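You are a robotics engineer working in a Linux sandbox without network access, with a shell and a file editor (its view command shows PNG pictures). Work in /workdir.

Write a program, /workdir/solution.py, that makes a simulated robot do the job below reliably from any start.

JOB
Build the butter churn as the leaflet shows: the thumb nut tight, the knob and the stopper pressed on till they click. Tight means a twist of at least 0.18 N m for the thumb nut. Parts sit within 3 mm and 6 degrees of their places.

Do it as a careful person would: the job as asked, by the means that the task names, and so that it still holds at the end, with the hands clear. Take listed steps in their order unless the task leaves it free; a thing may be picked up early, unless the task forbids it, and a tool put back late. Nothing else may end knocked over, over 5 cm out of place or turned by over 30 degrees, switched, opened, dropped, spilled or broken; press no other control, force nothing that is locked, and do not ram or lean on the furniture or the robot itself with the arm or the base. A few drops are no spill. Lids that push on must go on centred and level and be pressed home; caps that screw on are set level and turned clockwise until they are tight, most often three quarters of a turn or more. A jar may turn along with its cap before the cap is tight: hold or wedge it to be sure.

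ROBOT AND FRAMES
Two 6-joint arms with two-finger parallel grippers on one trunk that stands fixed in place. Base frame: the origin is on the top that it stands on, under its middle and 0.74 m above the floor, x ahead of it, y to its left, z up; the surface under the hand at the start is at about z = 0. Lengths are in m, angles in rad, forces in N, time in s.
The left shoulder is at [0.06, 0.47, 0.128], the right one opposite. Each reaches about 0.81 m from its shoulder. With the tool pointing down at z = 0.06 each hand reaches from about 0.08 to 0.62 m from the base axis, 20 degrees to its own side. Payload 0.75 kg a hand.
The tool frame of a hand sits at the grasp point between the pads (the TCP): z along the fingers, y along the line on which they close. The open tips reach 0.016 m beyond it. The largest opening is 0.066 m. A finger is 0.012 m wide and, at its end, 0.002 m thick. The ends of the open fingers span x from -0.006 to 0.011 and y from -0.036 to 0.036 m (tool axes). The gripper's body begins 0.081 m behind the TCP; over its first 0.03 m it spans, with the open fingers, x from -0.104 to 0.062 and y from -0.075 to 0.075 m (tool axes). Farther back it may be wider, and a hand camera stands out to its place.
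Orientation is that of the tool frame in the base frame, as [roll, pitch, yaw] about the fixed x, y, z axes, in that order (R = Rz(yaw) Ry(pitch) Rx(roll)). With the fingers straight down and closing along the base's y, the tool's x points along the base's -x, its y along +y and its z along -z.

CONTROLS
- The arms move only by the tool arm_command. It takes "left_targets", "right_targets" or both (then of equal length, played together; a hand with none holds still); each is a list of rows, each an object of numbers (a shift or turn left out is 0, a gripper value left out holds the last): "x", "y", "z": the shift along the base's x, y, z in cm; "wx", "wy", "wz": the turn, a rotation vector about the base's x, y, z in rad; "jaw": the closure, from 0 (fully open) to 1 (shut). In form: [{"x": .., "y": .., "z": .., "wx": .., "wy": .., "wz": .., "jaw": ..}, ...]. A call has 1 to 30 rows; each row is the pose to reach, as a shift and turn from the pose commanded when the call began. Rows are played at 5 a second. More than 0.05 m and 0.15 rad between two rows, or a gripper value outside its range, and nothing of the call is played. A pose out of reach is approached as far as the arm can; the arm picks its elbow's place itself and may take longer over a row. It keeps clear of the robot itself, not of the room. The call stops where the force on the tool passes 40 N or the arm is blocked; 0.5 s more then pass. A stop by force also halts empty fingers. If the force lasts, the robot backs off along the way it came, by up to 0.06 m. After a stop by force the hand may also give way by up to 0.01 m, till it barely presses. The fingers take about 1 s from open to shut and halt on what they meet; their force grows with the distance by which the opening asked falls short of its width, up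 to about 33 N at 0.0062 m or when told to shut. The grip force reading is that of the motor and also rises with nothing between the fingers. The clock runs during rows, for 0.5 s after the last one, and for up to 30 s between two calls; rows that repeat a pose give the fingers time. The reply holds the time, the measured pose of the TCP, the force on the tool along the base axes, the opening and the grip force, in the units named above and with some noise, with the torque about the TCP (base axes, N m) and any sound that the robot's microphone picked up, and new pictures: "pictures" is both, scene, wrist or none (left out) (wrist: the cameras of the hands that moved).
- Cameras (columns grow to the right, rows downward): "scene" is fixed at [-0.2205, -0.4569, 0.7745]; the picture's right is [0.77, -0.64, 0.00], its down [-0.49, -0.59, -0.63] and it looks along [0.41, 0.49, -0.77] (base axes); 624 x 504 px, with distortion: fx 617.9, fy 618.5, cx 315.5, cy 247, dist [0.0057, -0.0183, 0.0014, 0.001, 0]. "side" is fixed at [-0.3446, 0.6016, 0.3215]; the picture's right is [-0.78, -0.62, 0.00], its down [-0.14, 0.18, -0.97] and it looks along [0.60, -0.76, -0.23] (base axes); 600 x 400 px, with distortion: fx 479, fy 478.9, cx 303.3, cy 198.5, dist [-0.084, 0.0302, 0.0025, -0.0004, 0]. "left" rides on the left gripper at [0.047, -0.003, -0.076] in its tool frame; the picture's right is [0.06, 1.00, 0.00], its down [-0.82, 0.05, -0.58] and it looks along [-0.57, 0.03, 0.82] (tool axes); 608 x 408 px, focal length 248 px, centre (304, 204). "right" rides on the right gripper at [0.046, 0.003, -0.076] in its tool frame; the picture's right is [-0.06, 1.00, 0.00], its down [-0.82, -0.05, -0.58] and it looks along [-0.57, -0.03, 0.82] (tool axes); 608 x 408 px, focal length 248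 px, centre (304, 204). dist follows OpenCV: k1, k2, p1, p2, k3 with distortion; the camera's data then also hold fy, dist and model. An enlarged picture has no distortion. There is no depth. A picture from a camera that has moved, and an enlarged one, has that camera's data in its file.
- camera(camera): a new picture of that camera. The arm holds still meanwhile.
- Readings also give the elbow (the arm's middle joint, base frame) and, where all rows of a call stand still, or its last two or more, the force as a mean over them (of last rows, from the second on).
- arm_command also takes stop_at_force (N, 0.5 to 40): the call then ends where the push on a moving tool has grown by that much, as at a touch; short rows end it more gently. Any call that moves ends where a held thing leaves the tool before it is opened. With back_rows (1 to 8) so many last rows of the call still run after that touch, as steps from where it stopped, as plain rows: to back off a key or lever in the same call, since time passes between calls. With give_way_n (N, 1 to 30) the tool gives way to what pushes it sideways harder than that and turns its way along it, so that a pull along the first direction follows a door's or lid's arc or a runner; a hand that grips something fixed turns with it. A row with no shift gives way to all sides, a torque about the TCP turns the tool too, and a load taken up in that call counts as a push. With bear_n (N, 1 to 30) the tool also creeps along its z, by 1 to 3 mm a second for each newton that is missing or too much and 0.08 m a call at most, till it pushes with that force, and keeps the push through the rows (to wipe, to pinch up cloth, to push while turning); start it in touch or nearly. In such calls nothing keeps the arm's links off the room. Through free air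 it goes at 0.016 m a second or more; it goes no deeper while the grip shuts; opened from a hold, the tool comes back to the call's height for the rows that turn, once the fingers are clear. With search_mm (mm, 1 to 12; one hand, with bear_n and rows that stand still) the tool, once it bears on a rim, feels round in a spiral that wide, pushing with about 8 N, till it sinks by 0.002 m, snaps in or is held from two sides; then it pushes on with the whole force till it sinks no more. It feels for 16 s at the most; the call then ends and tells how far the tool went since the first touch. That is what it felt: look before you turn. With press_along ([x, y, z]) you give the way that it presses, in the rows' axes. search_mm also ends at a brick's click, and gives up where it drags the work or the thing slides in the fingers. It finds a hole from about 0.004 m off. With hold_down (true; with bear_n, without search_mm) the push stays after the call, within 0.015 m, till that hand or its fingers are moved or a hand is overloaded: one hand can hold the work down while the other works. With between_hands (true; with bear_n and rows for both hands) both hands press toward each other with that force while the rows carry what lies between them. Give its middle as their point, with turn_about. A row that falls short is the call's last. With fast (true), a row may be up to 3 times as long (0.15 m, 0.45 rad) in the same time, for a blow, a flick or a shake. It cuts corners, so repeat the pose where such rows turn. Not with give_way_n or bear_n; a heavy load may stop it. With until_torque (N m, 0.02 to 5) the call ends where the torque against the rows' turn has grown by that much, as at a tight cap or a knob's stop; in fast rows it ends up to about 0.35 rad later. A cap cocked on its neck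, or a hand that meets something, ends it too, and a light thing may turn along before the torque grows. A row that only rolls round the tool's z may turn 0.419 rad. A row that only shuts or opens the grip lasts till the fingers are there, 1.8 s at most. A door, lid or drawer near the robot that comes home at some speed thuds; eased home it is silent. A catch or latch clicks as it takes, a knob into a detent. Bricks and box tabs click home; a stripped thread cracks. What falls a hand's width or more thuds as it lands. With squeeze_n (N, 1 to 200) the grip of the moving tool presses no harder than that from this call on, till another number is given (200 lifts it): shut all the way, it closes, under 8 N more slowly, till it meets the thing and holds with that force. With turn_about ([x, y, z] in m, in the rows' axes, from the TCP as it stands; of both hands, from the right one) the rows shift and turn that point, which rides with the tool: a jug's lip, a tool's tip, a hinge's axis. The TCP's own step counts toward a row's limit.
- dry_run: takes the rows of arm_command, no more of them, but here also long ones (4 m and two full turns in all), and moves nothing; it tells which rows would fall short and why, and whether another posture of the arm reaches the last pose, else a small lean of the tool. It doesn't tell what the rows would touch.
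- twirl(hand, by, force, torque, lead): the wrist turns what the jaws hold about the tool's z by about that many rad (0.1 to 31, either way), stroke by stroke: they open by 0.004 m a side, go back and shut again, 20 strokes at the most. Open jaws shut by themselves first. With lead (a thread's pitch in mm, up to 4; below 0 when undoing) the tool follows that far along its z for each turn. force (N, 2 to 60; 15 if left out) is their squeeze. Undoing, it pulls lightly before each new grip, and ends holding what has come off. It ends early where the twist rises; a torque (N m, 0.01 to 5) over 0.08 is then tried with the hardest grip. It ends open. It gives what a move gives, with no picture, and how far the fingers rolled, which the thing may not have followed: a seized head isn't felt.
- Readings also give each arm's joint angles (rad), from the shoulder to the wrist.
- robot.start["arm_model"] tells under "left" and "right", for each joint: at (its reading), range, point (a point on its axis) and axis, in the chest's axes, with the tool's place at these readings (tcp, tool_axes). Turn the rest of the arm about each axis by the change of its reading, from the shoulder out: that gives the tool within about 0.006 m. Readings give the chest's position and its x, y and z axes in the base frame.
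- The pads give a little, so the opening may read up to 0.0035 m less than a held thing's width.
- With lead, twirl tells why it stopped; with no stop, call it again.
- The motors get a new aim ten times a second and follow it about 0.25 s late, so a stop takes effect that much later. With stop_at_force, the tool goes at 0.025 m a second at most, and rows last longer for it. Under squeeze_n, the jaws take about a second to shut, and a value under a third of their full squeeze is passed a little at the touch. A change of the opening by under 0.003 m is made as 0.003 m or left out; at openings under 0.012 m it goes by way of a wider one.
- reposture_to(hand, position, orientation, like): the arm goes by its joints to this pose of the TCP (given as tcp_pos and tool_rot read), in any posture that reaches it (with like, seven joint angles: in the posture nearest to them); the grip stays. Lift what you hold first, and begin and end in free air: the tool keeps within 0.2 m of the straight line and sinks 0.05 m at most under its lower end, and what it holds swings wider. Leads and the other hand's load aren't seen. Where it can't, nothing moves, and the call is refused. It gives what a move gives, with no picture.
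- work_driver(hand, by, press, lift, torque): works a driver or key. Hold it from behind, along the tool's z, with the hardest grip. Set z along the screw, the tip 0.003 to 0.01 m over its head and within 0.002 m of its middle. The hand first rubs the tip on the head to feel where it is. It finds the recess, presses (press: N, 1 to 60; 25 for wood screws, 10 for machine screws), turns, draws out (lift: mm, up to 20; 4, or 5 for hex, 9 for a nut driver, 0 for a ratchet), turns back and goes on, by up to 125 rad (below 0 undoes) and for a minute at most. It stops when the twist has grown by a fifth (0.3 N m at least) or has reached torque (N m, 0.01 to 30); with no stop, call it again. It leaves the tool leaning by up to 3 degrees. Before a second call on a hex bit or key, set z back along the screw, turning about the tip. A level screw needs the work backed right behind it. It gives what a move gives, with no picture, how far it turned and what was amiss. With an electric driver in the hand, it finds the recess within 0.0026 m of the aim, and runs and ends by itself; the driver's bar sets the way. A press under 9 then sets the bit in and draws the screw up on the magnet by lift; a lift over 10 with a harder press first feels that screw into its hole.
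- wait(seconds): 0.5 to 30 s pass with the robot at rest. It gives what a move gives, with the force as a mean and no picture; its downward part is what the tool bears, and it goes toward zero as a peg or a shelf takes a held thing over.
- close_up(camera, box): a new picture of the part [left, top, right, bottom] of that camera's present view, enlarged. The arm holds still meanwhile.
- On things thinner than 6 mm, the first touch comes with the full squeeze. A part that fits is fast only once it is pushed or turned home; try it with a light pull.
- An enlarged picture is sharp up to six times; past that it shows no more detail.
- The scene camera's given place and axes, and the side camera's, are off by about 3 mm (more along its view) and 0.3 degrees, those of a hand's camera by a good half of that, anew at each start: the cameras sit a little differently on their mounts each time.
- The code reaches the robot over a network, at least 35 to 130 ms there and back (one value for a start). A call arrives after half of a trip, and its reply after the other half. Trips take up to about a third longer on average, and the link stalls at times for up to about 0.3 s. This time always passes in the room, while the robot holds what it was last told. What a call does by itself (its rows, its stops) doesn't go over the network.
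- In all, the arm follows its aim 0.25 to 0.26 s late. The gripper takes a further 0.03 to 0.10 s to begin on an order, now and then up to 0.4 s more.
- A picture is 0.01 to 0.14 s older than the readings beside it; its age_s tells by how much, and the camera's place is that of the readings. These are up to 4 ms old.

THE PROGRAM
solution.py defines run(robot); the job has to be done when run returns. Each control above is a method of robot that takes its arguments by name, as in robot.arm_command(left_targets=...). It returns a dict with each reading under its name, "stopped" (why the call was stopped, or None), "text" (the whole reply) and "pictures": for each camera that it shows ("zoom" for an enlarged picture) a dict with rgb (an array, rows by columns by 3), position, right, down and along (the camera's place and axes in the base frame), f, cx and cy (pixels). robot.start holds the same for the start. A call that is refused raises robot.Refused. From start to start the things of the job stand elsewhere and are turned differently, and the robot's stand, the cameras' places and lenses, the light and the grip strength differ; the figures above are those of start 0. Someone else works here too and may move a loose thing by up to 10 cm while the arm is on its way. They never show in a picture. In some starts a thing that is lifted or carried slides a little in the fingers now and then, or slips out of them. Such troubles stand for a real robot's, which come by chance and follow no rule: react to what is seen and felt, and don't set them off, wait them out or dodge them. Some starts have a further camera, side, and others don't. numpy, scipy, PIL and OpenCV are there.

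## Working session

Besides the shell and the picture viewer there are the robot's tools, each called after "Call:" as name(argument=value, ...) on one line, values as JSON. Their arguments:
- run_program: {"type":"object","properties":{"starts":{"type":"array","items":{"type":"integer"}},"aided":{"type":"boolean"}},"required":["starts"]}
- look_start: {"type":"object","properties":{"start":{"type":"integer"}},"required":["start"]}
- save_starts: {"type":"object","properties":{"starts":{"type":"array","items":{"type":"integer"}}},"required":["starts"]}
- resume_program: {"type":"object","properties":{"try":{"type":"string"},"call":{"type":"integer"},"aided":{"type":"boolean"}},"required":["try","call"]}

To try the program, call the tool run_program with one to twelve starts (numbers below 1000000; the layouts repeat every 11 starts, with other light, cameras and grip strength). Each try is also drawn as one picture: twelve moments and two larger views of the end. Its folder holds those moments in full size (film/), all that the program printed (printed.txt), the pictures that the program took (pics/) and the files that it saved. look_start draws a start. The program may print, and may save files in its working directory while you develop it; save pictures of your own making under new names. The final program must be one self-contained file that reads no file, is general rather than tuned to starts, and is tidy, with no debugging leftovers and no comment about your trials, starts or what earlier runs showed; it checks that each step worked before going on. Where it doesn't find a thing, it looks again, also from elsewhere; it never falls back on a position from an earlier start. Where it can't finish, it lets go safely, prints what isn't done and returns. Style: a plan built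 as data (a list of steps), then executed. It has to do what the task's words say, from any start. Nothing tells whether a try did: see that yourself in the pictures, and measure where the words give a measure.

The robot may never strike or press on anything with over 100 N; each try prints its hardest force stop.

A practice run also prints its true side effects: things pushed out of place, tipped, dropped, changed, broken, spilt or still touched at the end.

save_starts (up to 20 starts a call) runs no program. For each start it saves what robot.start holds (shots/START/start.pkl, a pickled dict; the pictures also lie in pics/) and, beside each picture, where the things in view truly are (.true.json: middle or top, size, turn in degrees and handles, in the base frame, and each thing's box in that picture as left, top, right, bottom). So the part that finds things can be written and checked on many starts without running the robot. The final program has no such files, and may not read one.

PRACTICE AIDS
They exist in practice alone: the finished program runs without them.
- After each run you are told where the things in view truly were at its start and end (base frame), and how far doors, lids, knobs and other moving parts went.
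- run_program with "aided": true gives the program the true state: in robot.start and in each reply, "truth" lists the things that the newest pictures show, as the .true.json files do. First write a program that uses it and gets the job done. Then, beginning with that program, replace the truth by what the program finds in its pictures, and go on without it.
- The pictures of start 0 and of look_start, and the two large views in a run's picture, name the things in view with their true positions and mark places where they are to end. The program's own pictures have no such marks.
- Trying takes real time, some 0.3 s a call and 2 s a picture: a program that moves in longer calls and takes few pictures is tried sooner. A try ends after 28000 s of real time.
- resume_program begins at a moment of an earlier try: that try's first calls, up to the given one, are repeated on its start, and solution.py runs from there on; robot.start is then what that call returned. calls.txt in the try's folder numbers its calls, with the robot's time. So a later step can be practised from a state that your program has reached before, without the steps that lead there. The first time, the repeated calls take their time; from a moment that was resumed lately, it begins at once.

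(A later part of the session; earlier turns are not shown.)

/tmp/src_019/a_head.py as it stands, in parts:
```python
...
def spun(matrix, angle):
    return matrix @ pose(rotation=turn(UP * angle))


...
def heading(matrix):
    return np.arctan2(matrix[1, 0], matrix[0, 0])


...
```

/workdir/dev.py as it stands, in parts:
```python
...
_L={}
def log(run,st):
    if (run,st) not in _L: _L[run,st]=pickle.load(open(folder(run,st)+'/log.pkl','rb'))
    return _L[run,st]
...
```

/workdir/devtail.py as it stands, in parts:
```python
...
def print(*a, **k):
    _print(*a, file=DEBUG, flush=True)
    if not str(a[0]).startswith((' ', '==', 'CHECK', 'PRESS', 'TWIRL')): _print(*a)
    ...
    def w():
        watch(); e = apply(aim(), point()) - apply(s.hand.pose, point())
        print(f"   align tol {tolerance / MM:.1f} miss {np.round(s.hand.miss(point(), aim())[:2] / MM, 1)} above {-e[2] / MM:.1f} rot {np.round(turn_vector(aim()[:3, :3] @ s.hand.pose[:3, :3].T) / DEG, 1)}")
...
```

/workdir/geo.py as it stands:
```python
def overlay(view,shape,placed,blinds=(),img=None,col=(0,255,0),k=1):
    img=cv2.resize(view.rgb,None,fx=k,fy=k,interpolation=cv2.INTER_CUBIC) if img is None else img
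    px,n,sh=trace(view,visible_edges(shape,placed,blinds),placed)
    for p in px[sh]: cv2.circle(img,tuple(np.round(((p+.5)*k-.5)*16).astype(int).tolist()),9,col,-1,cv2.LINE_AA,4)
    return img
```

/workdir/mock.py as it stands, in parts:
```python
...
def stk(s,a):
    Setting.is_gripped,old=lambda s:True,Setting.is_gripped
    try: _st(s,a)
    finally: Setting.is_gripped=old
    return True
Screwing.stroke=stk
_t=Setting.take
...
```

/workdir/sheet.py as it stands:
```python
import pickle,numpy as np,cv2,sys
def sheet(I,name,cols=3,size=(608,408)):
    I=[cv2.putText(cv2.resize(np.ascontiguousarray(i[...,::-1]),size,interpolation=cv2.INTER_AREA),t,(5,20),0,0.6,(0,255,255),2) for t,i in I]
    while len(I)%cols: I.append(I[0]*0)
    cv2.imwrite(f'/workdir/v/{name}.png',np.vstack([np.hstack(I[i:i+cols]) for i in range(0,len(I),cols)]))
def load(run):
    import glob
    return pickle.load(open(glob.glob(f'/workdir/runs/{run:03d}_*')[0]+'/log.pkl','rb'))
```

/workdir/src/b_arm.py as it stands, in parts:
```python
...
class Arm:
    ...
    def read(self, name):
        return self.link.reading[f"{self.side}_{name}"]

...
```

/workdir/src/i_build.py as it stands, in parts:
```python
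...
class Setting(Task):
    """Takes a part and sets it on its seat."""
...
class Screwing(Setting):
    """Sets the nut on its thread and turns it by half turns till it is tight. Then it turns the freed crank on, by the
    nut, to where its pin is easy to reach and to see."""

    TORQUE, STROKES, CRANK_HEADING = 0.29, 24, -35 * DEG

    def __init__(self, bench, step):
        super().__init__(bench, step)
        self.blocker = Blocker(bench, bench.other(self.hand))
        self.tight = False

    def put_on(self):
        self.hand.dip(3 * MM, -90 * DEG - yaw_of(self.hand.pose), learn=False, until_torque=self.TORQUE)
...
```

```bash
cd /workdir && cat > /tmp/tf.py <<'EOF'
exec(open('/workdir/dev.py').read())
for st in (200,202,203,204,205,206,207,208,209,210,211):
    L=[e for e in log(20,st)['log'] if e['step']=='nut' and e['name']=='arm_command']
    I=[i for i,e in enumerate(L) if 'until_torque' in e['kw']]
    g=lambda i,k: np.array(L[i]['r'][k])
    free=I[5:-2]; F0=np.mean([g(i,'left_contact_force') for i in free],0); T0=np.mean([g(i,'right_wrist_torque')[2] for i in free]); P0=g(free[-1],'left_tcp_pos')
    print(st,'free Tz',np.round([g(i,'right_wrist_torque')[2] for i in I[-5:]],2),'| dF left',*[np.round(g(i,'left_contact_force')-F0,1)[:2] for i in (I[-2],I[-1],I[-1]+1)],'dP',*[np.round((g(i,'left_tcp_pos')-P0)*1e3,1)[0] for i in (I[-2],I[-1],I[-1]+1)], 'Tleft',np.round(g(I[-1],'left_wrist_torque')-np.mean([g(i,'left_wrist_torque') for i in free],0),2)[2])
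    _L.clear()
EOF
python3 /tmp/tf.py
```

```text
200 free Tz [ 0.02  0.04  0.08  0.2  -0.03] | dF left [ 1.2 -1.8] [-0.4 -2.1] [-1.1 -2. ] dP 1.1 5.8 5.9 Tleft 0.08
202 free Tz [ 0.05  0.07  0.03  0.17 -0.04] | dF left [ 1.6 -0.1] [-1.7 -1. ] [-0.7  0.5] dP 0.9 5.4 5.4 Tleft 0.15
203 free Tz [-0.03  0.11  0.06  0.06 -0.01] | dF left [ 0.7 -0.8] [-0.9 -0.7] [-0.9 -0.1] dP 0.2 4.5 4.5 Tleft 0.07
204 free Tz [ 0.04 -0.01  0.07  0.18  0.  ] | dF left [ 1.3 -1.9] [-1.7  0.1] [-1.5  0.6] dP 0.6 4.1 4.1 Tleft 0.18
205 free Tz [ 0.05  0.1   0.08  0.14 -0.01] | dF left [ 0.7 -0. ] [-1.6  1. ] [-1.7  1. ] dP 0.7 3.5 3.5 Tleft -0.09
206 free Tz [ 0.09  0.07  0.09  0.22 -0.06] | dF left [1. 0.] [ 0.2 -0.3] [-1.2 -0.8] dP 1.2 6.1 6.1 Tleft 0.08
207 free Tz [ 0.08  0.07  0.13  0.21 -0.01] | dF left [ 2.3 -0.1] [-0.8 -0.4] [-0.8 -0.4] dP 2.1 5.2 5.3 Tleft 0.09
208 free Tz [ 0.05  0.05  0.05  0.17 -0.03] | dF left [ 1.7 -0.3] [-1.5 -0.6] [-1.2 -0.6] dP 0.8 4.1 4.1 Tleft 0.18
209 free Tz [ 0.03  0.06  0.06  0.2  -0.01] | dF left [1.8 0.9] [-0.4 -0.5] [-1.2 -0.2] dP 1.9 8.4 8.4 Tleft 0.07
210 free Tz [ 0.07  0.08  0.06  0.2  -0.03] | dF left [ 1.9 -0.6] [-1.5 -0.1] [-1.5 -0.9] dP 1.6 6.2 6.2 Tleft 0.14
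211 free Tz [ 0.02  0.03  0.06  0.24 -0.04] | dF left [ 1.6 -0.8] [-0.7 -0.1] [-0.5  0. ] dP 1.2 5.3 5.4 Tleft 0.09
```

```bash
cd /workdir && sed -i 's/TORQUE, STROKES, CRANK_HEADING = 0.29/TORQUE, STROKES, CRANK_HEADING = 0.28/' src/i_build.py && python3 - <<'EOF'
s=open('/workdir/mock.py').read()
s=s.replace("""    finally: Setting.is_gripped=old
""","""    finally: Setting.is_gripped=old
    if a>-3: w=next(w for w in M.W if w[0]=='crank'); w[1]=spun(w[1],s.CRANK_HEADING-heading(w[1]))
""")
open('/workdir/mock.py','w').write(s)
EOF
./mk.sh "" && python3 mock.py 0 1 2 3 4 5 6 7 8 9 10 2>&1 | cut -c1-420 | sed 's/|lower d.*|crank/..crank/'
```

```text
1951 solution.py
0 12: drag yaw 90 shaft 29/0/0>-0..crank -71/18/5>-40 h-60|washer -0/18/0>1|nut -40/0/0>0|knob -0/18/0>1|clock 378 pics 136 cpu 10
1 12: drag yaw 90 shaft -28/0/0>0..crank -68/18/9>-40 h-60|washer 0/18/0>-2|nut -40/0/0>0|knob 0/18/0>-2|clock 377 pics 136 cpu 9
2 12: shaft -30/0/0>0..crank -80/18/5>-50 h-60|washer -0/18/0>0|nut -40/0/0>0|knob -20/18/0>-5|clock 368 pics 135 cpu 9
3 12: drag yaw 90 shaft 25/0/0>-0..crank -75/18/9>-40 h-60|washer 0/18/0>5|nut 40/0/0>-0|knob 0/18/0>5|clock 376 pics 136 cpu 9
4 12: shaft 28/0/0>0..crank -72/18/9>-40 h-60|washer -0/18/0>2|nut -40/0/0>0|knob -20/18/0>-3|clock 355 pics 133 cpu 10
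5 12: shaft 28/0/0>-0..crank -82/18/5>-50 h-60|washer -0/18/0>2|nut -40/0/0>-0|knob -20/18/0>-3|clock 362 pics 133 cpu 9
6 12: shaft -29/0/0>0..crank -69/18/9>-40 h-60|washer -0/18/0>-1|nut -40/0/0>0|knob -20/18/0>-6|clock 356 pics 132 cpu 9
7 12: shaft 27/0/0>0..crank -73/18/5>-40 h-60|washer 0/18/0>3|nut -40/0/0>0|knob -20/18/0>-2|clock 357 pics 133 cpu 9
8 12: drag yaw 90 shaft 28/0/0>0..crank -72/18/9>-40 h-60|washer -0/18/0>2|nut -40/0/0>0|knob -20/18/0>-3|clock 379 pics 136 cpu 9
9 12: shaft -28/0/0>0..crank -68/18/9>-40 h-60|washer 0/18/0>-2|nut -40/0/0>0|knob -20/18/0>-7|clock 367 pics 134 cpu 9
10 12: drag yaw 90 shaft -29/0/0>0..crank -69/18/5>-40 h-60|washer 0/18/0>-1|nut -40/0/0>0|knob -40/18/0>4|clock 376 pics 136 cpu 9
```

```bash
cd /workdir && grep -n "washer\|MISSING\|survey" runs/020_start203/debug.txt | head -30 | cut -c1-140; for s in 200 201 202 203 204 205 206 207 208 209 210 211; do echo -n "$s: "; grep -E "^==" runs/020_start$s/debug.txt | awk '{for(i=1;i<=NF;i++) if($i ~ /^#/) printf "%s %s|", substr($2,1,3), $i}' | cut -c1-150; echo; done
```

```text
1:== survey left #0
6:== survey right #9
8:== survey right #15
15:     #25 washer s4 0.20/512 NO d [0.5 0.  0.5] err [170 -22  -2] tilt 0/2.2
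16:     #35 washer s4 0.27/476 NO d [ 0.7 -0.3 -1.5] err [138   7  -3] tilt 0/2.2
17:     #36 washer s4 0.15/485 NO d [-0.  -0.   0.3] err [-48  33  -2] tilt 0/0.4
18:     #40 washer s4 0.25/478 NO d [-1.9  2.9  0.2] err [130   6   0] tilt 0/1.1
19:     #41 washer s4 0.20/471 NO d [  0.1   0.1 -14. ] err [176 -17 -15] tilt 0/1.5
20:     #51 washer s4 0.28/480 NO d [-2.3 -0.1  4.7] err [129   6   6] tilt 0/1.4
21:     #52 washer s4 0.17/472 NO d [-0.2  0.3  0.5] err [166 -29  -1] tilt 0/1.6
22:     #56 washer s4 0.28/100 NO d [ 1.6 -0.3 -3.8] err [  8 297  -3] tilt 0/0.4
23:     #57 washer s4 0.18/476 NO d [-0.1  2.4 -0.6] err [170 155  -1] tilt 0/0.4
24:     #67 washer s4 0.14/238 NO d [4.  0.5 2.1] err [ 10 288   3] tilt 0/0.5
25:     #71 washer s4 0.17/471 NO d [-0.7  0.9  4.7] err [115   7   7] tilt 0/1.1
26:     #72 washer s4 0.26/509 NO d [-1.1 -1.5 -1.4] err [ 1 -9 -7] tilt 0/0.8
27:     #82 washer s4 0.24/471 NO d [ 0.2  0.4 -0.9] err [124  13  -2] tilt 0/1.1
28:     #83 washer s4 0.26/510 NO d [-0.9  0.4 -6.5] err [ 1 -9 -8] tilt 0/0.9
29:     #84 washer s4 0.20/445 NO d [-0.8 -1.2  3.4] err [61 46  4] tilt 0/1.1
30:     #88 washer s4 0.22/493 NO d [-0.6 -0.5 -0.5] err [290 157   0] tilt 0/2.4
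31:     #89 washer s4 0.22/489 NO d [-1.   2.  -4.6] err [295 150  -7] tilt 0/3.9
32:     #90 washer s4 0.16/504 NO d [0.5 0.1 0.1] err [296 206   1] tilt 0/1.3
33:     #100 washer s4 0.22/496 NO d [ 0.7  2.2 -1. ] err [291 153  -1] tilt 0/1.7
34:     #101 washer s4 0.18/511 NO d [ 0.  -0.2  0.6] err [291 128   0] tilt 0/2.5
35:     #105 washer s4 0.15/472 NO d [-0.8 -1.3 -5.5] err [66 42 -7] tilt 0/0.7
36:     #106 washer s4 0.17/479 NO d [ -1.9  -0.2 -11.3] err [120  -5 -11] tilt 0/0.3
37:     #107 washer s4 0.18/477 NO d [-1.9  2.4 -2. ] err [156 -28  -5] tilt 0/0.5
38:     #117 washer s4 0.26/475 NO d [ 0.  -0.3 -1.4] err [123   9 -10] tilt 0/1.1
39:MISSING ['washer']
43:== survey right #123
49:     #132 washer s4 0.73/472 d [ 0.4 -0.7 -0.3] err [13 -1 -1] tilt 0/0.8
200: sur #0|sur #9|sur #15|sha #35|low #73|spa #114|upp #152|lid #193|bus #242|sto #286|cra #336|was #377|nut #415|kno #575|kno #608|kno #623|kno #638|kno 

201: sur #0|sur #9|sur #15|sha #49|low #100|spa #155|upp #202|sur #210|lid #282|bus #350|sto #396|cra #451|was #500|was #546|was #556|was #566|was #576|

202: sur #0|sur #9|sur #15|sha #35|low #73|spa #125|upp #163|lid #208|bus #251|sto #291|cra #352|was #395|nut #429|kno #593|kno #659|kno #669|kno #680|kno 

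203: sur #0|sur #9|sur #15|sha #117|sur #123|low #180|spa #232|upp #273|lid #351|bus #414|sto #460|cra #526|sur #534|was #589|nut #627|kno #771|kno #802|kn

204: sur #0|sur #9|sur #15|sha #25|low #76|spa #133|upp #172|lid #232|bus #284|sto #332|cra #408|was #450|nut #487|kno #646|

205: sur #0|sur #9|sur #15|sha #39|low #74|spa #117|upp #157|lid #209|bus #269|sto #317|cra #380|was #432|nut #471|kno #643|kno #675|kno #690|kno #704|kno 

206: sur #0|sur #9|sur #15|sha #39|low #83|spa #123|upp #161|lid #212|bus #259|sto #300|cra #360|was #399|nut #431|kno #571|sur #579|kno #611|kno #626|kno 

207: sur #0|sur #9|sur #15|sha #36|low #84|spa #137|upp #184|lid #224|bus #282|sto #339|cra #401|was #441|nut #478|kno #627|kno #656|kno #672|kno #687|kno 

208: sur #0|sur #12|sur #18|sha #65|low #111|spa #173|upp #223|lid #266|bus #315|sto #369|cra #421|was #464|nut #502|kno #639|kno #670|kno #685|kno #701|kn

209: sur #0|sur #9|sur #15|sha #51|low #104|spa #155|upp #198|lid #241|bus #286|sto #334|cra #384|cra #410|sur #411|was #451|nut #492|kno #648|kno #678|kno

210: sur #0|sur #9|sur #15|sha #39|low #76|spa #124|upp #166|lid #215|bus #266|sto #312|cra #376|sur #384|was #436|nut #472|kno #644|kno #677|kno #692|kno 

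211: sur #0|sur #9|sur #15|sha #25|low #72|spa #139|upp #179|lid #282|bus #328|sur #336|sto #395|cra #457|cra #509|was #511|nut #548|kno #720|kno #749|kno 
```

```bash
cd /workdir && cat scan.py | head -20; python3 scan.py 20; for p in "201 202" "203 117" "203 526" "210 376" "211 328"; do set -- $p; echo "--- $1"; grep -A7 -E "^== .* #$2 " runs/020_start$1/debug.txt | cut -c1-130; done; sed -n 1,14p runs/020_start203/debug.txt | cut -c1-130
```

```text
exec(open('/workdir/dev.py').read())
run=int(sys.argv[1])
for d in sorted(glob.glob(f'runs/{run:03d}_start*')):
    st=int(d.split('start')[1]); G=log(run,st); out=[]
    # true slide of held parts in the tool
    by={}
    for f in G['fits']:
        if f['held'] and f['truth']:
            W=f['cam']@f['pose']; t=min(f['truth'],key=lambda t:np.linalg.norm(W[:3,3]-t['centre']))
            tool=f['cam']@f['mount']; by.setdefault(f['name'],{})[f['n']]=(apply(inverse(tool),t['centre'])/MM,t['tilt'],(f['mount'] if 0 else inverse(f['mount'])@f['pose'])[:3,3]/MM)
    for k,v in by.items():
        P=np.array([x[0] for x in v.values()]); Q=np.array([x[2] for x in v.values()])
        st0=[f for f in G['fits'] if f['name']==k and f['held']][0]; g=(inverse(st0['mount'])@st0['guess'])[:3,3]/MM
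        if np.abs(Q-g).max()>3.5: out.append(f"{k} slid {np.round(Q[0]-g)}..{np.round(Q[-1]-g)} tilt {[x[1] for x in v.values()][:4]}")
    last={}
    for e in G['log']:
        for t in e['r'].get('truth',[]):
            n=t['name']
            if n=='wooden dasher' or t['centre'][2]>.03 and n!='churn pot' or 'tray' in n and 0: continue
            if n in last and np.linalg.norm(np.array(t['centre'])-last[n])[()]>.022: out.append(f"{n} moved #{e['n']}({e['step']}) {last[n]}->{t['centre']}")
200 ['shaft slid [-4.  1. 21.]..[0. 1. 0.] tilt [0, 0, 1, 1]', 'knob slid [-2. -4.  9.]..[-0. -1. -1.] tilt [0, 2, 3, 3]'] []
201 ['shaft slid [-6. -1. 17.]..[-3.  1. -0.] tilt [0, 3, 0, 1]', 'churn pot moved #43() [0.169, -0.044, 0.058]->[0.205, -0.046, 0.058]'] ['== survey left #210']
202 ['shaft slid [-5. -1. 21.]..[-1.  0. -0.] tilt [0, 1, 1, 1]', 'knob slid [-6. -2. 12.]..[-1. -1. -1.] tilt [1, 1, 2, 1]', 'black knob moved #649(knob) [0.145, -0.2, 0.021]->[0.168, 0.072, 0.016]'] []
203 ['shaft slid [-3.  1. 20.]..[-0.  1. -0.] tilt [0, 1, 1, 1]', 'knob slid [-5. -2. 12.]..[-0. -0. -0.] tilt [0, 2, 2, 3]', 'red crank moved #533(crank) [0.096, -0.245, 0.016]->[0.101, -0.298, 0.016]'] ["MISSING ['washer']", '== survey right #123', '== survey right #534']
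204 ['shaft slid [-5.  2. 22.]..[-1.  1. -0.] tilt [0, 0, 1, 1]', 'knob slid [-8. -1. 12.]..[-1. -1. -1.] tilt [1, 2, 2, 2]'] []
205 ['shaft slid [-6.  1. 21.]..[-1.  0. -0.] tilt [0, 0, 1, 0]', 'knob slid [-3. -3.  9.]..[-1. -0. -1.] tilt [1, 2, 2, 3]'] []
206 ['shaft slid [-5.  0. 20.]..[-1.  1. -0.] tilt [0, 0, 0, 0]', 'knob slid [-4. -4. 13.]..[-1. -1.  0.] tilt [1, 2, 3, 2]', 'churn pot moved #33() [0.17, -0.037, 0.058]->[0.203, -0.039, 0.058]', 'black knob moved #578(knob) [0.15, -0.191, 0.021]->[0.126, -0.258, 0.021]'] ['== survey right #579']
207 ['shaft slid [-5.  1. 19.]..[-0.  0. -0.] tilt [0, 2, 0, 1]', 'knob slid [-4. -3. 13.]..[-1. -1. -0.] tilt [0, 1, 2, 2]'] []
208 ['shaft slid [-5.  1. 19.]..[-1.  0. -0.] tilt [0, 0, 1, 1]', 'knob slid [-3. -6. 10.]..[-1. -0. -1.] tilt [0, 2, 2, 2]', 'churn pot moved #43() [0.185, -0.053, 0.058]->[0.246, -0.019, 0.058]'] []
209 ['shaft slid [-4. -1. 17.]..[-1. -0. -0.] tilt [0, 0, 1, 1]', 'knob slid [-2. -4. 13.]..[-1. -0. -1.] tilt [1, 2, 2, 2]', 'red crank moved #408(crank) [0.079, -0.256, 0.016]->[0.086, -0.207, 0.016]'] ['== survey right #411']
210 ['shaft slid [-6. -1. 20.]..[-3.  1. -0.] tilt [0, 0, 1, 0]', 'knob slid [-5. -6. 13.]..[-1.  0. -0.] tilt [1, 3, 3, 2]', 'red crank moved #383(crank) [0.077, -0.257, 0.016]->[0.092, -0.308, 0.016]'] ['== survey right #384']
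211 ['shaft slid [-4.  0. 21.]..[-1.  0. -0.] tilt [0, 0, 0, 0]', 'knob slid [-4. -5. 13.]..[-1. -0.  0.] tilt [0, 2, 3, 2]', 'white bush moved #335(bush) [0.221, -0.25, 0.014]->[0.268, -0.267, 0.014]'] ['== survey right #336']
--- 201
== upper dasher #202 t 269.1 offsets [ 0.  -0.  -0.3  2.6  2.5 -3.2]
     #210 upper dasher s20 0.09/816 NO d [10.7 15.6 -2. ] err [-15 -37  -3] tilt 0/0.0 yaw -6
     #210 upper dasher s8 0.08/894 NO d [-7.5  8.  -0.9] err [-33 -44  -2] tilt 0/0.8 yaw 5
== survey left #210
     #214 lid s4 0.68/677 d [-0.3 -0.8 -3.9] err [-10  -3  -3] tilt 0/0.6 yaw -1
     #215 upper dasher s4 0.43/936 d [ 0.7 -0.8 -1.8] err [-10  -6  -2] tilt 0/0.3 yaw -1
     #216 stopper s4 0.75/345 d [ 0.1 -1.1 -2.5] err [-12  -4  -3] tilt 0/0.6
     #221 upper dasher s20 0.44/881 d [-0.3  0.8  0.3] err [-10  -5  -2] tilt 0/0.8 yaw -1
--- 203
== shaft #117 t 62.5 offsets [ 0.   0.2  0.1 -0.8 -2.  -0.7]
     #123 shaft s20 0.27/401 NO d [-12.3  -9.    2.2] err [-117   -5    4] tilt 0/0.2 yaw 23
     #123 shaft s8 0.07/408 NO d [-9.3 -3.8 -0.9] err [-114    0    1] tilt 0/0.4 yaw 29
== survey right #123
     #127 nut s4 0.74/279 d [ 0.8  0.1 -1. ] err [ 6 -1  1] tilt 0/0.8
     #128 crank s4 0.64/455 d [ 0.3 -0.5  3.3] err [ 8 -8  5] tilt 0/1.4 yaw 5
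     #129 bush s4 0.69/438 d [-0.1  0.2  0.2] err [ 9  3 -2] tilt 0/0.5
     #130 spacer s4 0.74/578 d [0.2 0.1 0.6] err [ 4  7 -1] tilt 0/0.1
--- 203
== crank #526 t 641.8 offsets [-0.   0.   0.3 -0.9 -2.7  4. ]
     #534 crank s20 0.00/0 NO d 
     #534 crank s8 0.13/440 NO d [ 4.5 -1.5  3. ] err [ 8 47  8] tilt 0/0.3 yaw -3
== survey right #534
     #538 nut s4 0.76/278 d [0.1 0.3 1.9] err [ 8 -2  1] tilt 0/0.4
     #539 crank s4 0.63/455 d [-0.2 -0.4  0.5] err [ 9 -3  2] tilt 0/1.4 yaw -0
     #540 knob s4 0.68/287 d [-0.3 -0.3 -0.4] err [ 8 -3  1] tilt 0/0.2
     #541 washer s4 0.72/474 d [ 0.1 -1.1 -1.6] err [ 9 -2 -1] tilt 0/0.5
--- 210
== crank #376 t 476.9 offsets [ 0.   0.3  0.1  4.  -1.3  4.3]
     #384 crank s20 0.00/0 NO d 
     #384 crank s8 0.10/457 NO d [-0.9 -5.1  5.3] err [-11  48   7] tilt 0/0.9 yaw 14
== survey right #384
     #388 nut s4 0.74/258 d [-0.   0.3 -0.5] err [-2  4  1] tilt 0/0.9
     #389 crank s4 0.63/477 d [-1.1 -0.6 -1.5] err [1 1 2] tilt 0/1.1 yaw 2
     #390 knob s4 0.82/244 d [-0.2 -0.2  0.1] err [-3  3  1] tilt 0/0.7
     #391 washer s4 0.72/474 d [-0.4  1.3  2.8] err [ 0  4 -1] tilt 0/0.5
--- 211
== bush #328 t 460.0 offsets [-0.   0.3  0.2 -1.9 -0.1  1.1]
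     #336 bush s20 0.05/430 NO d [ 10.6 -10.4  -1.1] err [-35   3  -3] tilt 0/0.1
     #336 bush s8 0.04/420 NO d [ 5.8 -7.6  0.8] err [-40   6  -1] tilt 0/0.1
== survey right #336
     #340 nut s4 0.70/267 d [0.1 0.3 2.3] err [ 1 -4  1] tilt 0/0.3
     #341 crank s4 0.59/460 d [ 0.1 -0.1  0.6] err [ 1 -5  2] tilt 0/2.3 yaw 0
     #342 bush s4 0.63/455 d [ 1.4 -0.4 -2. ] err [ 1 -5 -2] tilt 0/0.9
     #343 knob s4 0.71/281 d [-0.  -0.3  0.1] err [ 1 -4  1] tilt 0/0.1
== survey left #0
     #6 lid s4 0.79/685 d [-0.  -0.1 -3. ] err [-7 18  3] tilt 0/3.5 yaw -1
     #7 lower dasher s4 0.48/949 d [ 1.   0.1 -2. ] err [13  5  0] tilt 0/0.6 yaw -1
     #8 upper dasher s4 0.48/571 d [ 0.6 -0.4 -0.8] err [11  4  0] tilt 0/0.5 yaw -1
     #9 stopper s4 0.87/348 d [ 0.7 -1.6 -4.4] err [10  6  0] tilt 0/0.2
== survey right #9
     #15 pot s4 0.82/591 d [-0.   0.   0.1] err [  0 -12   3] tilt 0/2.0
== survey right #15
     #19 nut s4 0.75/278 d [0.2 0.5 1.3] err [ 6 -1  2] tilt 0/0.7
     #20 crank s4 0.64/458 d [ 0.2 -0.3  3.8] err [ 8 -8  5] tilt 0/1.9 yaw 5
     #21 bush s4 0.69/440 d [ 0.3 -0.1 -0.3] err [ 9  3 -2] tilt 0/0.5
     #22 spacer s4 0.73/576 d [-0.3  0.   1. ] err [ 4  7 -1] tilt 0/0.1
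     #23 knob s4 0.66/285 d [-0.1  0.  -0.5] err [ 3 -2  1] tilt 0/0.3
     #24 shaft s4 0.38/288 d [-1.4 -0.4 -1. ] err [-108    1    2] tilt 0/4.1 yaw -12
```

```bash
cd /workdir && ls && wc -l src/*.py
```

```text
cal1.py
cal2.py
cal3.py
cal4.py
debug.txt
dev.py
devtail.py
explib.py
explink.py
fing.py
geo.py
gs.py
j2.py
j3.py
j4.py
jl.py
mk.sh
mock.py
pics
res.py
runs
scan.py
sheet.py
shots
show.py
solution.py
src
start0
t1.py
t2.py
t3.py
t4.py
t5.py
t6.py
tc.py
tk.py
tq.py
tune.py
v
   83 src/a_head.py
  259 src/b_arm.py
  122 src/c_shapes.py
   49 src/d_parts.py
  254 src/e_vision.py
  128 src/f_hand.py
  106 src/g_plan.py
  222 src/h_bench.py
  595 src/i_build.py
 1818 total
```

```bash
cd /workdir && cat src/a_head.py src/b_arm.py src/d_parts.py
```

```text
import itertools
from contextlib import suppress
from dataclasses import dataclass, replace

import numpy as np
import cv2
from scipy.spatial.transform import Rotation

MM = 1e-3
DEG = np.pi / 180
UP = np.array([0.0, 0.0, 1.0])


# ---------------------------------------------------------------- rigid motions

def turn(vector):
    return Rotation.from_rotvec(vector).as_matrix()


def turn_vector(matrix):
    return Rotation.from_matrix(matrix).as_rotvec()


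def pose(position=(0, 0, 0), rotation=None):
    matrix = np.eye(4)
    matrix[:3, 3] = position
    if rotation is not None:
        matrix[:3, :3] = rotation
    return matrix


def inverse(matrix):
    return pose(-matrix[:3, :3].T @ matrix[:3, 3], matrix[:3, :3].T)


def apply(matrix, points):
    return np.asarray(points, float) @ matrix[:3, :3].T + matrix[:3, 3]


def shifted(matrix, shift):
    return pose(shift) @ matrix


def spun(matrix, angle):
    return matrix @ pose(rotation=turn(UP * angle))


def unit(vector):
    return vector / (np.linalg.norm(vector, axis=-1, keepdims=True) + 1e-12)


def wrap(angle, period=2 * np.pi):
    return (angle + period / 2) % period - period / 2


def swing(source, goal):
    """The shortest rotation that takes one direction to another."""
    axis = np.cross(source, goal)
    return turn(unit(axis) * np.arctan2(np.linalg.norm(axis), source @ goal))


def heading(matrix):
    return np.arctan2(matrix[1, 0], matrix[0, 0])


def upright(matrix, pivot):
    """The same pose, tipped about one of its points till its z axis is vertical."""
    return pose(apply(matrix, pivot), swing(matrix[:3, 2], UP) @ matrix[:3, :3]) @ pose(-pivot)


def tipped(matrix, pivot, point, shift):
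    """The same pose, tipped about one of its points so that another goes by a shift."""
    lever = matrix[:3, :3] @ (point - pivot)
    return pose(apply(matrix, pivot), swing(lever, lever + shift) @ matrix[:3, :3]) @ pose(-pivot)


def hand_rotation(yaw, lean=0.0, sway=0.0):
    """Fingers down, turned about the vertical, leant about the line on which they close and swayed along it."""
    return turn(UP * yaw) @ turn([-sway, 0, 0]) @ turn([0, lean, 0]) @ np.diag([-1.0, 1.0, -1.0])


def yaw_of(tool):
    return np.arctan2(-tool[0, 1], tool[1, 1])


# ---------------------------------------------------------------- arms

JOINTS = [0, 1, 3, 4, 5, 6]
HALF_DEADBAND = np.array([3.5, 17.0, 5.0, 4.0, 5.5, 6.0]) * 1e-3
WAIST_LIMIT = 1.315
WIDEST = 66 * MM


class Setback(Exception):
    """A step didn't go as it should; it may be tried again."""


class Link:
    """The robot with its newest readings and the sounds heard so far."""

    def __init__(self, robot):
        self.robot, self.reading, self.sounds = robot, robot.start, []

    def call(self, name, **arguments):
        try:
            reply = getattr(self.robot, name)(**arguments)
        except self.robot.Refused as refusal:
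            raise Setback(f"{name} was refused: {refusal}") from None
        if "left_tcp_pos" in reply:
            self.reading = reply
        if "heard" in reply:
            self.sounds.append(str(reply["heard"]))
        return reply


class Chain:
    """Kinematics of one arm."""

    def __init__(self, start, side):
        model = start["arm_model"][side]
        chest = pose(start["chest position"], Rotation.from_matrix(np.array(start["chest axes"]).T).as_matrix())
        self.zero = np.array(model["at"])[JOINTS]
        self.limits = np.array(model["range"])[JOINTS]
        self.limits[0, 1] = WAIST_LIMIT
        self.points = apply(chest, np.array(model["point"])[JOINTS])
        self.axes = unit(np.array(model["axis"])[JOINTS] @ chest[:3, :3].T)
        self.tool = chest @ pose(model["tcp"], Rotation.from_matrix(np.array(model["tool_axes"]).T).as_matrix())

    def forward(self, joints, jacobian=False):
        turns = turn(self.axes * (joints - self.zero)[:, None])
        carried, axes, points = np.eye(4), np.zeros((6, 3)), np.zeros((6, 3))
        for j, (point, rotation) in enumerate(zip(self.points, turns)):
            axes[j], points[j] = carried[:3, :3] @ self.axes[j], apply(carried, point)
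            carried = carried @ pose(point - rotation @ point, rotation)
        tool = carried @ self.tool
        return (tool, np.vstack([np.cross(axes, tool[:3, 3] - points).T, axes.T])) if jacobian else tool

    def joint_point(self, joints, index):
        point = self.points[index]
        for j in reversed(range(index)):
            point = self.points[j] + turn(self.axes[j] * (joints[j] - self.zero[j])) @ (point - self.points[j])
        return point

    def solve(self, goal, joints):
        """Joint angles near the given ones that reach the goal, or None."""
        joints = np.array(joints, float)
        for _ in range(40):
            tool, jacobian = self.forward(joints, True)
            error = np.r_[goal[:3, 3] - tool[:3, 3], turn_vector(goal[:3, :3] @ tool[:3, :3].T)]
            if np.abs(error).max() < 1e-5:
                return joints
            step = np.linalg.solve(jacobian.T @ jacobian + 1e-7 * np.eye(6), jacobian.T @ error)
            joints += step * min(1.0, 0.4 / np.abs(step).max())
        return None

    def upright_posture(self, goal):
        """Joint angles with the elbow up and the wrist bent down that come near the goal."""
        joints = np.array([1.0, 0.1, 2.0, 0.0, 1.0, 0.0])
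        joints[5] = heading(inverse(self.forward(joints)) @ goal) * np.sign(self.axes[5] @ self.tool[:3, 2])
        return joints


class Arm:
    """Moves one arm. Its true joint angles are the read ones plus offsets. Each joint's command leads its goal
    by that joint's friction band, whose middle and width are learnt on the way."""

    def __init__(self, link, side):
        self.link, self.side = link, side
        self.chain = Chain(link.robot.start, side)
        self.offsets = np.zeros(6)
        self.band = np.stack([np.zeros(6), HALF_DEADBAND], 1)
        self.band_doubt = np.array([np.diag([0.01, 0.25 * half]) ** 2 for half in HALF_DEADBAND])
        self.joints = self.command = self.read_joints()

    def read(self, name):
        return self.link.reading[f"{self.side}_{name}"]

    def read_joints(self):
        """The joint angles, made finer by the tool's read pose."""
        joints = np.array(self.read("joint angles"))[JOINTS]
        finer = self.chain.solve(pose(self.read("tcp_pos"), Rotation.from_euler("xyz", self.read("tool_rot")).as_matrix()), joints)
        return joints if finer is None or np.abs(finer - joints).max() > 0.004 else finer

    def call(self, name, **arguments):
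        reply = self.link.call(name, **arguments)
        self.joints = self.read_joints()
        return reply

    @property
    def pose(self):
        return self.chain.forward(self.joints + self.offsets)

    @property
    def opening(self):
        return self.read("grip_width")

    def solve(self, goal, near=None, margin=0.0):
        """Read joint angles that truly bring the tool to the goal, or None."""
        joints = self.chain.solve(goal, self.chain.upright_posture(goal) if near is None else near + self.offsets)
        if joints is None:
            return None
        joints = joints - self.offsets
        if near is None:
            joints = wrap(joints)
        low, high = self.chain.limits.T
        return joints if ((joints > low + margin) & (joints < high - margin)).all() else None

    @staticmethod
    def strain(joints):
        """A cost that grows as the waist or the wrist nears its limit or the elbow straightens."""
        return 30 * max(joints[0] - WAIST_LIMIT + 0.07, 0) + 5 * max(0.65 - joints[2], 0) + 10 * max(abs(joints[5]) - 2.7, 0)

    def rows(self, commands, jaw=None):
        origin = self.chain.forward(self.command)
        rows = []
        for command in commands:
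            goal = self.chain.forward(command)
            values = np.r_[100 * (goal[:3, 3] - origin[:3, 3]), turn_vector(goal[:3, :3] @ origin[:3, :3].T)]
            rows.append(dict(zip(("x", "y", "z", "wx", "wy", "wz"), values.tolist())))
            if jaw is not None:
                rows[-1]["jaw"] = float(jaw)
        return rows

    def send(self, commands, opening=None, **options):
        """Plays joint commands; tells whether they were played to their end."""
        jaw = None if opening is None else np.clip(1 - opening / WIDEST, 0, 1)
        reply = self.call("arm_command", **{f"{self.side}_targets": self.rows(commands, jaw)}, **options)
        if reply["stopped"] or "out of reach" in reply["text"] or "bear_n" in options:
            self.forget_command()
        else:
            self.command = np.array(commands[-1])
        return not reply["stopped"] and "out of reach" not in reply["text"]

    def forget_command(self):
        self.command = self.joints
        self.band[:, 0] = 0
        self.band_doubt[:, 0, 0] += 0.015 ** 2

    def follow(self, path, opening=None, learn=True, **options):
        """Goes through a list of read joint angles."""
        steps = np.diff(np.vstack([self.joints, path]), axis=0)
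        travel = np.abs(steps).sum(0)
        signs = np.sign(steps) * (travel > 1.0e-3)
        commands = np.array(path) + self.band[:, 0] + self.band[:, 1] * signs
        for first in range(0, len(commands), 30):
            if not self.send(commands[first:first + 30], opening, **options):
                return False
        if learn:
            self.learn_band(signs[-1], travel)
        return True

    def learn_band(self, signs, travel):
        lead = self.command - self.joints
        for j in np.flatnonzero(signs):
            doubt = self.band_doubt[j]
            doubt += np.diag([0.001 + 0.04 * min(travel.max(), 0.8), 0.0003 + 0.002 * min(travel[j], 0.4)]) ** 2
            row = np.array([1.0, signs[j]])
            gain = doubt @ row / (row @ doubt @ row + 0.0018 ** 2)
            self.band[j] += gain * (lead[j] - row @ self.band[j])
            doubt -= np.outer(gain, row @ doubt)
        self.band[:, 1] = np.clip(self.band[:, 1], 0.3 * HALF_DEADBAND, 2.0 * HALF_DEADBAND)

    @staticmethod
    def shares(length, ease=True):
        """How far along each row lies, on a way that is so many full rows long."""
        count = int(np.ceil(max(length, 1e-3)))
        shares = np.arange(1, count + 1) / count
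        return np.r_[0.3 / count, shares[:-1], 1 - 0.3 / count, 1] if ease else shares

    def line(self, goal, stride, joints=None):
        """Joint angles along the straight line to a pose."""
        joints = self.joints if joints is None else joints
        origin = self.chain.forward(joints + self.offsets)
        shift = goal[:3, 3] - origin[:3, 3]
        spin = turn_vector(goal[:3, :3] @ origin[:3, :3].T)
        length = max(np.linalg.norm(shift) / stride, np.linalg.norm(spin) / 0.06)
        path = []
        for share in self.shares(length, np.linalg.norm(shift) > 12 * MM):
            joints = self.solve(pose(origin[:3, 3] + share * shift, turn(share * spin) @ origin[:3, :3]), joints, -0.005)
            if joints is None:
                raise Setback(f"the {self.side} arm can't reach {np.round(goal[:3, 3], 3)}")
            path.append(joints)
        return path

    def arc(self, start, end):
        """Joint angles along the way on which all joints turn evenly."""
        jacobians = [self.chain.forward(start + share * (end - start), True)[1] for share in (0, 0.5, 1)]
        speeds = np.abs(np.linalg.norm((np.array(jacobians) @ (end - start)).reshape(3, 2, 3), axis=2)).max(0)
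        return [start + share * (end - start) for share in self.shares(max(speeds[0] / 0.03, speeds[1] / 0.11))]

    def permits(self, path):
        """Whether the robot itself finds the whole path within reach."""
        rows = self.rows(path[(len(path) - 1) % 3::3][-30:])
        return "every row is in reach" in self.link.call("dry_run", **{f"{self.side}_targets": rows})["text"]

    def move(self, goal, stride=20 * MM, **options):
        if not self.follow(self.line(goal, stride), **options):
            raise self.fell_short()

    def fell_short(self):
        return Setback(f"the {self.side} arm fell short: {self.link.reading['stopped'] or 'out of reach'}")

    def slopes(self, point):
        """How a point of the tool moves, and how the tool turns, with each joint."""
        tool, jacobian = self.chain.forward(self.joints + self.offsets, True)
        return np.vstack([jacobian[:3] + np.cross(jacobian[3:].T, tool[:3, :3] @ point).T, jacobian[3:]])

    def miss(self, point, goal):
        """The shift in x and y and the turn about z that would be left, were the shoulder alone to bring
        a point of the tool to the height that it has in the goal."""
        error = np.r_[apply(goal, point) - apply(self.pose, point), turn_vector(goal[:3, :3] @ self.pose[:3, :3].T)]
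        drop = self.slopes(point)[:, 1]
        return (error - drop * error[2] / drop[2])[[0, 1, 5]]

    def shake(self, command, size, stride, fading, count):
        """Lets the wrist swing ever less about a command, going round by stride in each row."""
        phases = stride * np.arange(count) + 45 * DEG
        swings = size * fading ** np.arange(count)[:, None] * np.c_[np.zeros((count, 3)), np.cos(phases), np.sin(phases), 0 * phases]
        return self.send(list(command + swings) + [command])

    def trim(self, point, goal, tolerance):
        """Takes out the miss with the wrist alone, shaking it so that it doesn't stick."""
        for _ in range(3):
            miss = self.miss(point, goal)
            miss[2] *= abs(miss[2]) > 2 * DEG
            if np.linalg.norm(miss[:2]) < tolerance and not miss[2]:
                return
            step = np.linalg.solve(self.slopes(point)[[0, 1, 5], 3:], miss)
            step *= min(1, 0.05 / np.abs(step[:2]).max())
            if self.shake(self.joints + self.band[:, 0] + np.r_[0, 0, 0, step], 0.023, np.pi, 0.8, 9):
                self.band[:, 0] = self.command - self.joints

    def dip(self, depth, roll=0.0, **options):
        """Goes down with the shoulder alone, so that the arm stays as it was trimmed, and rolls the wrist about the
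        vertical meanwhile; tells whether it got that far."""
        slopes = self.slopes(np.zeros(3))
        step = np.array([0, -depth / slopes[2, 1], 0, 0, 0, roll * np.sign(slopes[5, 5])])
        shares = self.shares(max(abs(depth) / (3 * MM), abs(roll) / 0.12), bool(roll))
        return self.follow([self.joints + share * step for share in shares], **options)

    def grip(self, opening, squeeze=None):
        self.send([self.command] * 2, opening, **({} if squeeze is None else {"squeeze_n": squeeze}))


def ring(bore, radius, height, outer=0.6, inner=0.5):
    return [(bore + inner, 0), (radius - outer, 0), (radius, outer), (radius, height - outer), (radius - outer, height),
            (bore + inner, height), (bore, height - inner), (bore, inner)]


GREY = ((0, 360), (0, 0.25), (0.15, 1))
SHAPES = {
    "pot": Shape([(0, 0), (70, 0), (70, 11.5), (67, 14.5), (52, 14.5), (52, 110), (52.25, 115.6), (50.1, 115.6),
                  (50.1, 18), (10.6, 18), (10.6, 36), (6.2, 36), (5.2, 35), (5.2, 18), (0, 18)], (115.6, 52.25, 50.1)),
    "shaft": Shape([(0, 18), (10, 18), (10, 22), (3, 22), (3, 153), (2, 154), (0, 154)], (125,), GREY,
                   [(hexagon(12), 22, 125), (hexagon(8), 125, 136)], period=60 * DEG),
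    "dasher": Shape([(0, 0), (13.1, 0), (13.1, 23), (12.1, 24), (0, 24)], (23.5, 13, 6.7), ((22, 52), (0.15, 0.68), (0.2, 1)),
                    [(bar(12, 37, 5.5, k * 60 * DEG), 0, 12.5) for k in range(6)], [(hexagon(12.8), 0, 24)], 60 * DEG),
    "spacer": Shape(ring(7.3, 12, 14), (14, 11.9, 7.4), ((190, 245), (0.28, 1), (0.08, 1))),
    "lid": Shape([(10.4, 0), (47, 0), (49, 2), (49, 9), (56, 9), (56, 15), (54, 17), (17, 17), (17, 26.8), (15.8, 28),
                  (11.4, 28), (10.4, 27)], (15, 56), ((8, 36), (0.3, 0.9), (0.12, 1)),
                 holes=[(disc(9.2, 34.6), 0, 17)], period=360 * DEG),
    "bush": Shape([(7.3, 0), (8.9, 0), (9.9, 1), (9.9, 12), (15, 12), (15, 19.4), (14.4, 20), (7.3, 20)], (20, 15, 7.3),
                  ((0, 360), (0, 0.25), (0.3, 1))),
    "stopper": Shape([(0, 0), (7, 0), (8.5, 1.5), (8.5, 10), (12, 10), (12, 22.5), (10.5, 24), (0, 24)], (22.5, 12),
                     ((100, 150), (0.33, 1), (0.08, 1))),
    "crank": Shape([(0, 0), (12, 0), (12, 11.4), (11.4, 12), (0, 12)], (12, 12, 4.5), ((-15, 14), (0.42, 1), (0.12, 1)),
                   [([(7, -7.4), (58.5, -7.4), (61.7, -6.1), (63, -2.9), (63, 2.9), (61.7, 6.1), (58.5, 7.4), (7, 7.4)], 2, 10),
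                    (disc(3, 55), 10, 23.5)], [(hexagon(8.5, 0), 0, 12)], 360 * DEG),
    "washer": Shape(ring(3.5, 11, 3, 0.5), (2.7, 11, 3.7), GREY),
    "nut": Shape([(3.3, 0), (7.6, 0), (7.6, 4), (14.4, 4), (14.4, 15), (3.3, 15)], (15, 14.4, 3.3),
                 ((32, 58), (0.5, 1), (0.15, 1))),
    "knob": Shape([(0, 0), (8.8, 0), (9.2, 6.5), (11.5, 20.8), (11.5, 28.5), (8.9, 34), (0, 34)], (27, 11.5),
                  ((0, 360), (0, 0.4), (0, 0.38))),
}


class Fingers:
    """The two fingers at an opening, in the tool's frame: their outline and its sharp stretches."""

    OUTLINE = np.array([(8.3, 0, 16), (-1.3, 0, 16), (-30, 7, -72), (0, 90, -80), (23, 60, -40), (23, 30, -40),
                        (16.5, 21, -26), (8.3, 1.8, 16)]) * MM
    LINES = np.array([[(8.3, 0, 15.9), (-1.3, 0, 15.9)], [(-1.3, 0, 16), (-22.8, 5.3, -50)],
                      [(8.3, 1.8, 16), (14.5, 15.7, -15)]]) * MM
    face = np.zeros(3)

    def __init__(self, opening):
        self.outlines = [(self.OUTLINE + [0, opening / 2, 0]) * [1, side, 1] for side in (1, -1)]
        self.lines = np.vstack([(self.LINES + [0, opening / 2, 0]) * [1, side, 1] for side in (1, -1)])

    def edges(self, eye):
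        return np.vstack([Shape.stroke(start, end, 0.7 * MM) for start, end in self.lines])
```

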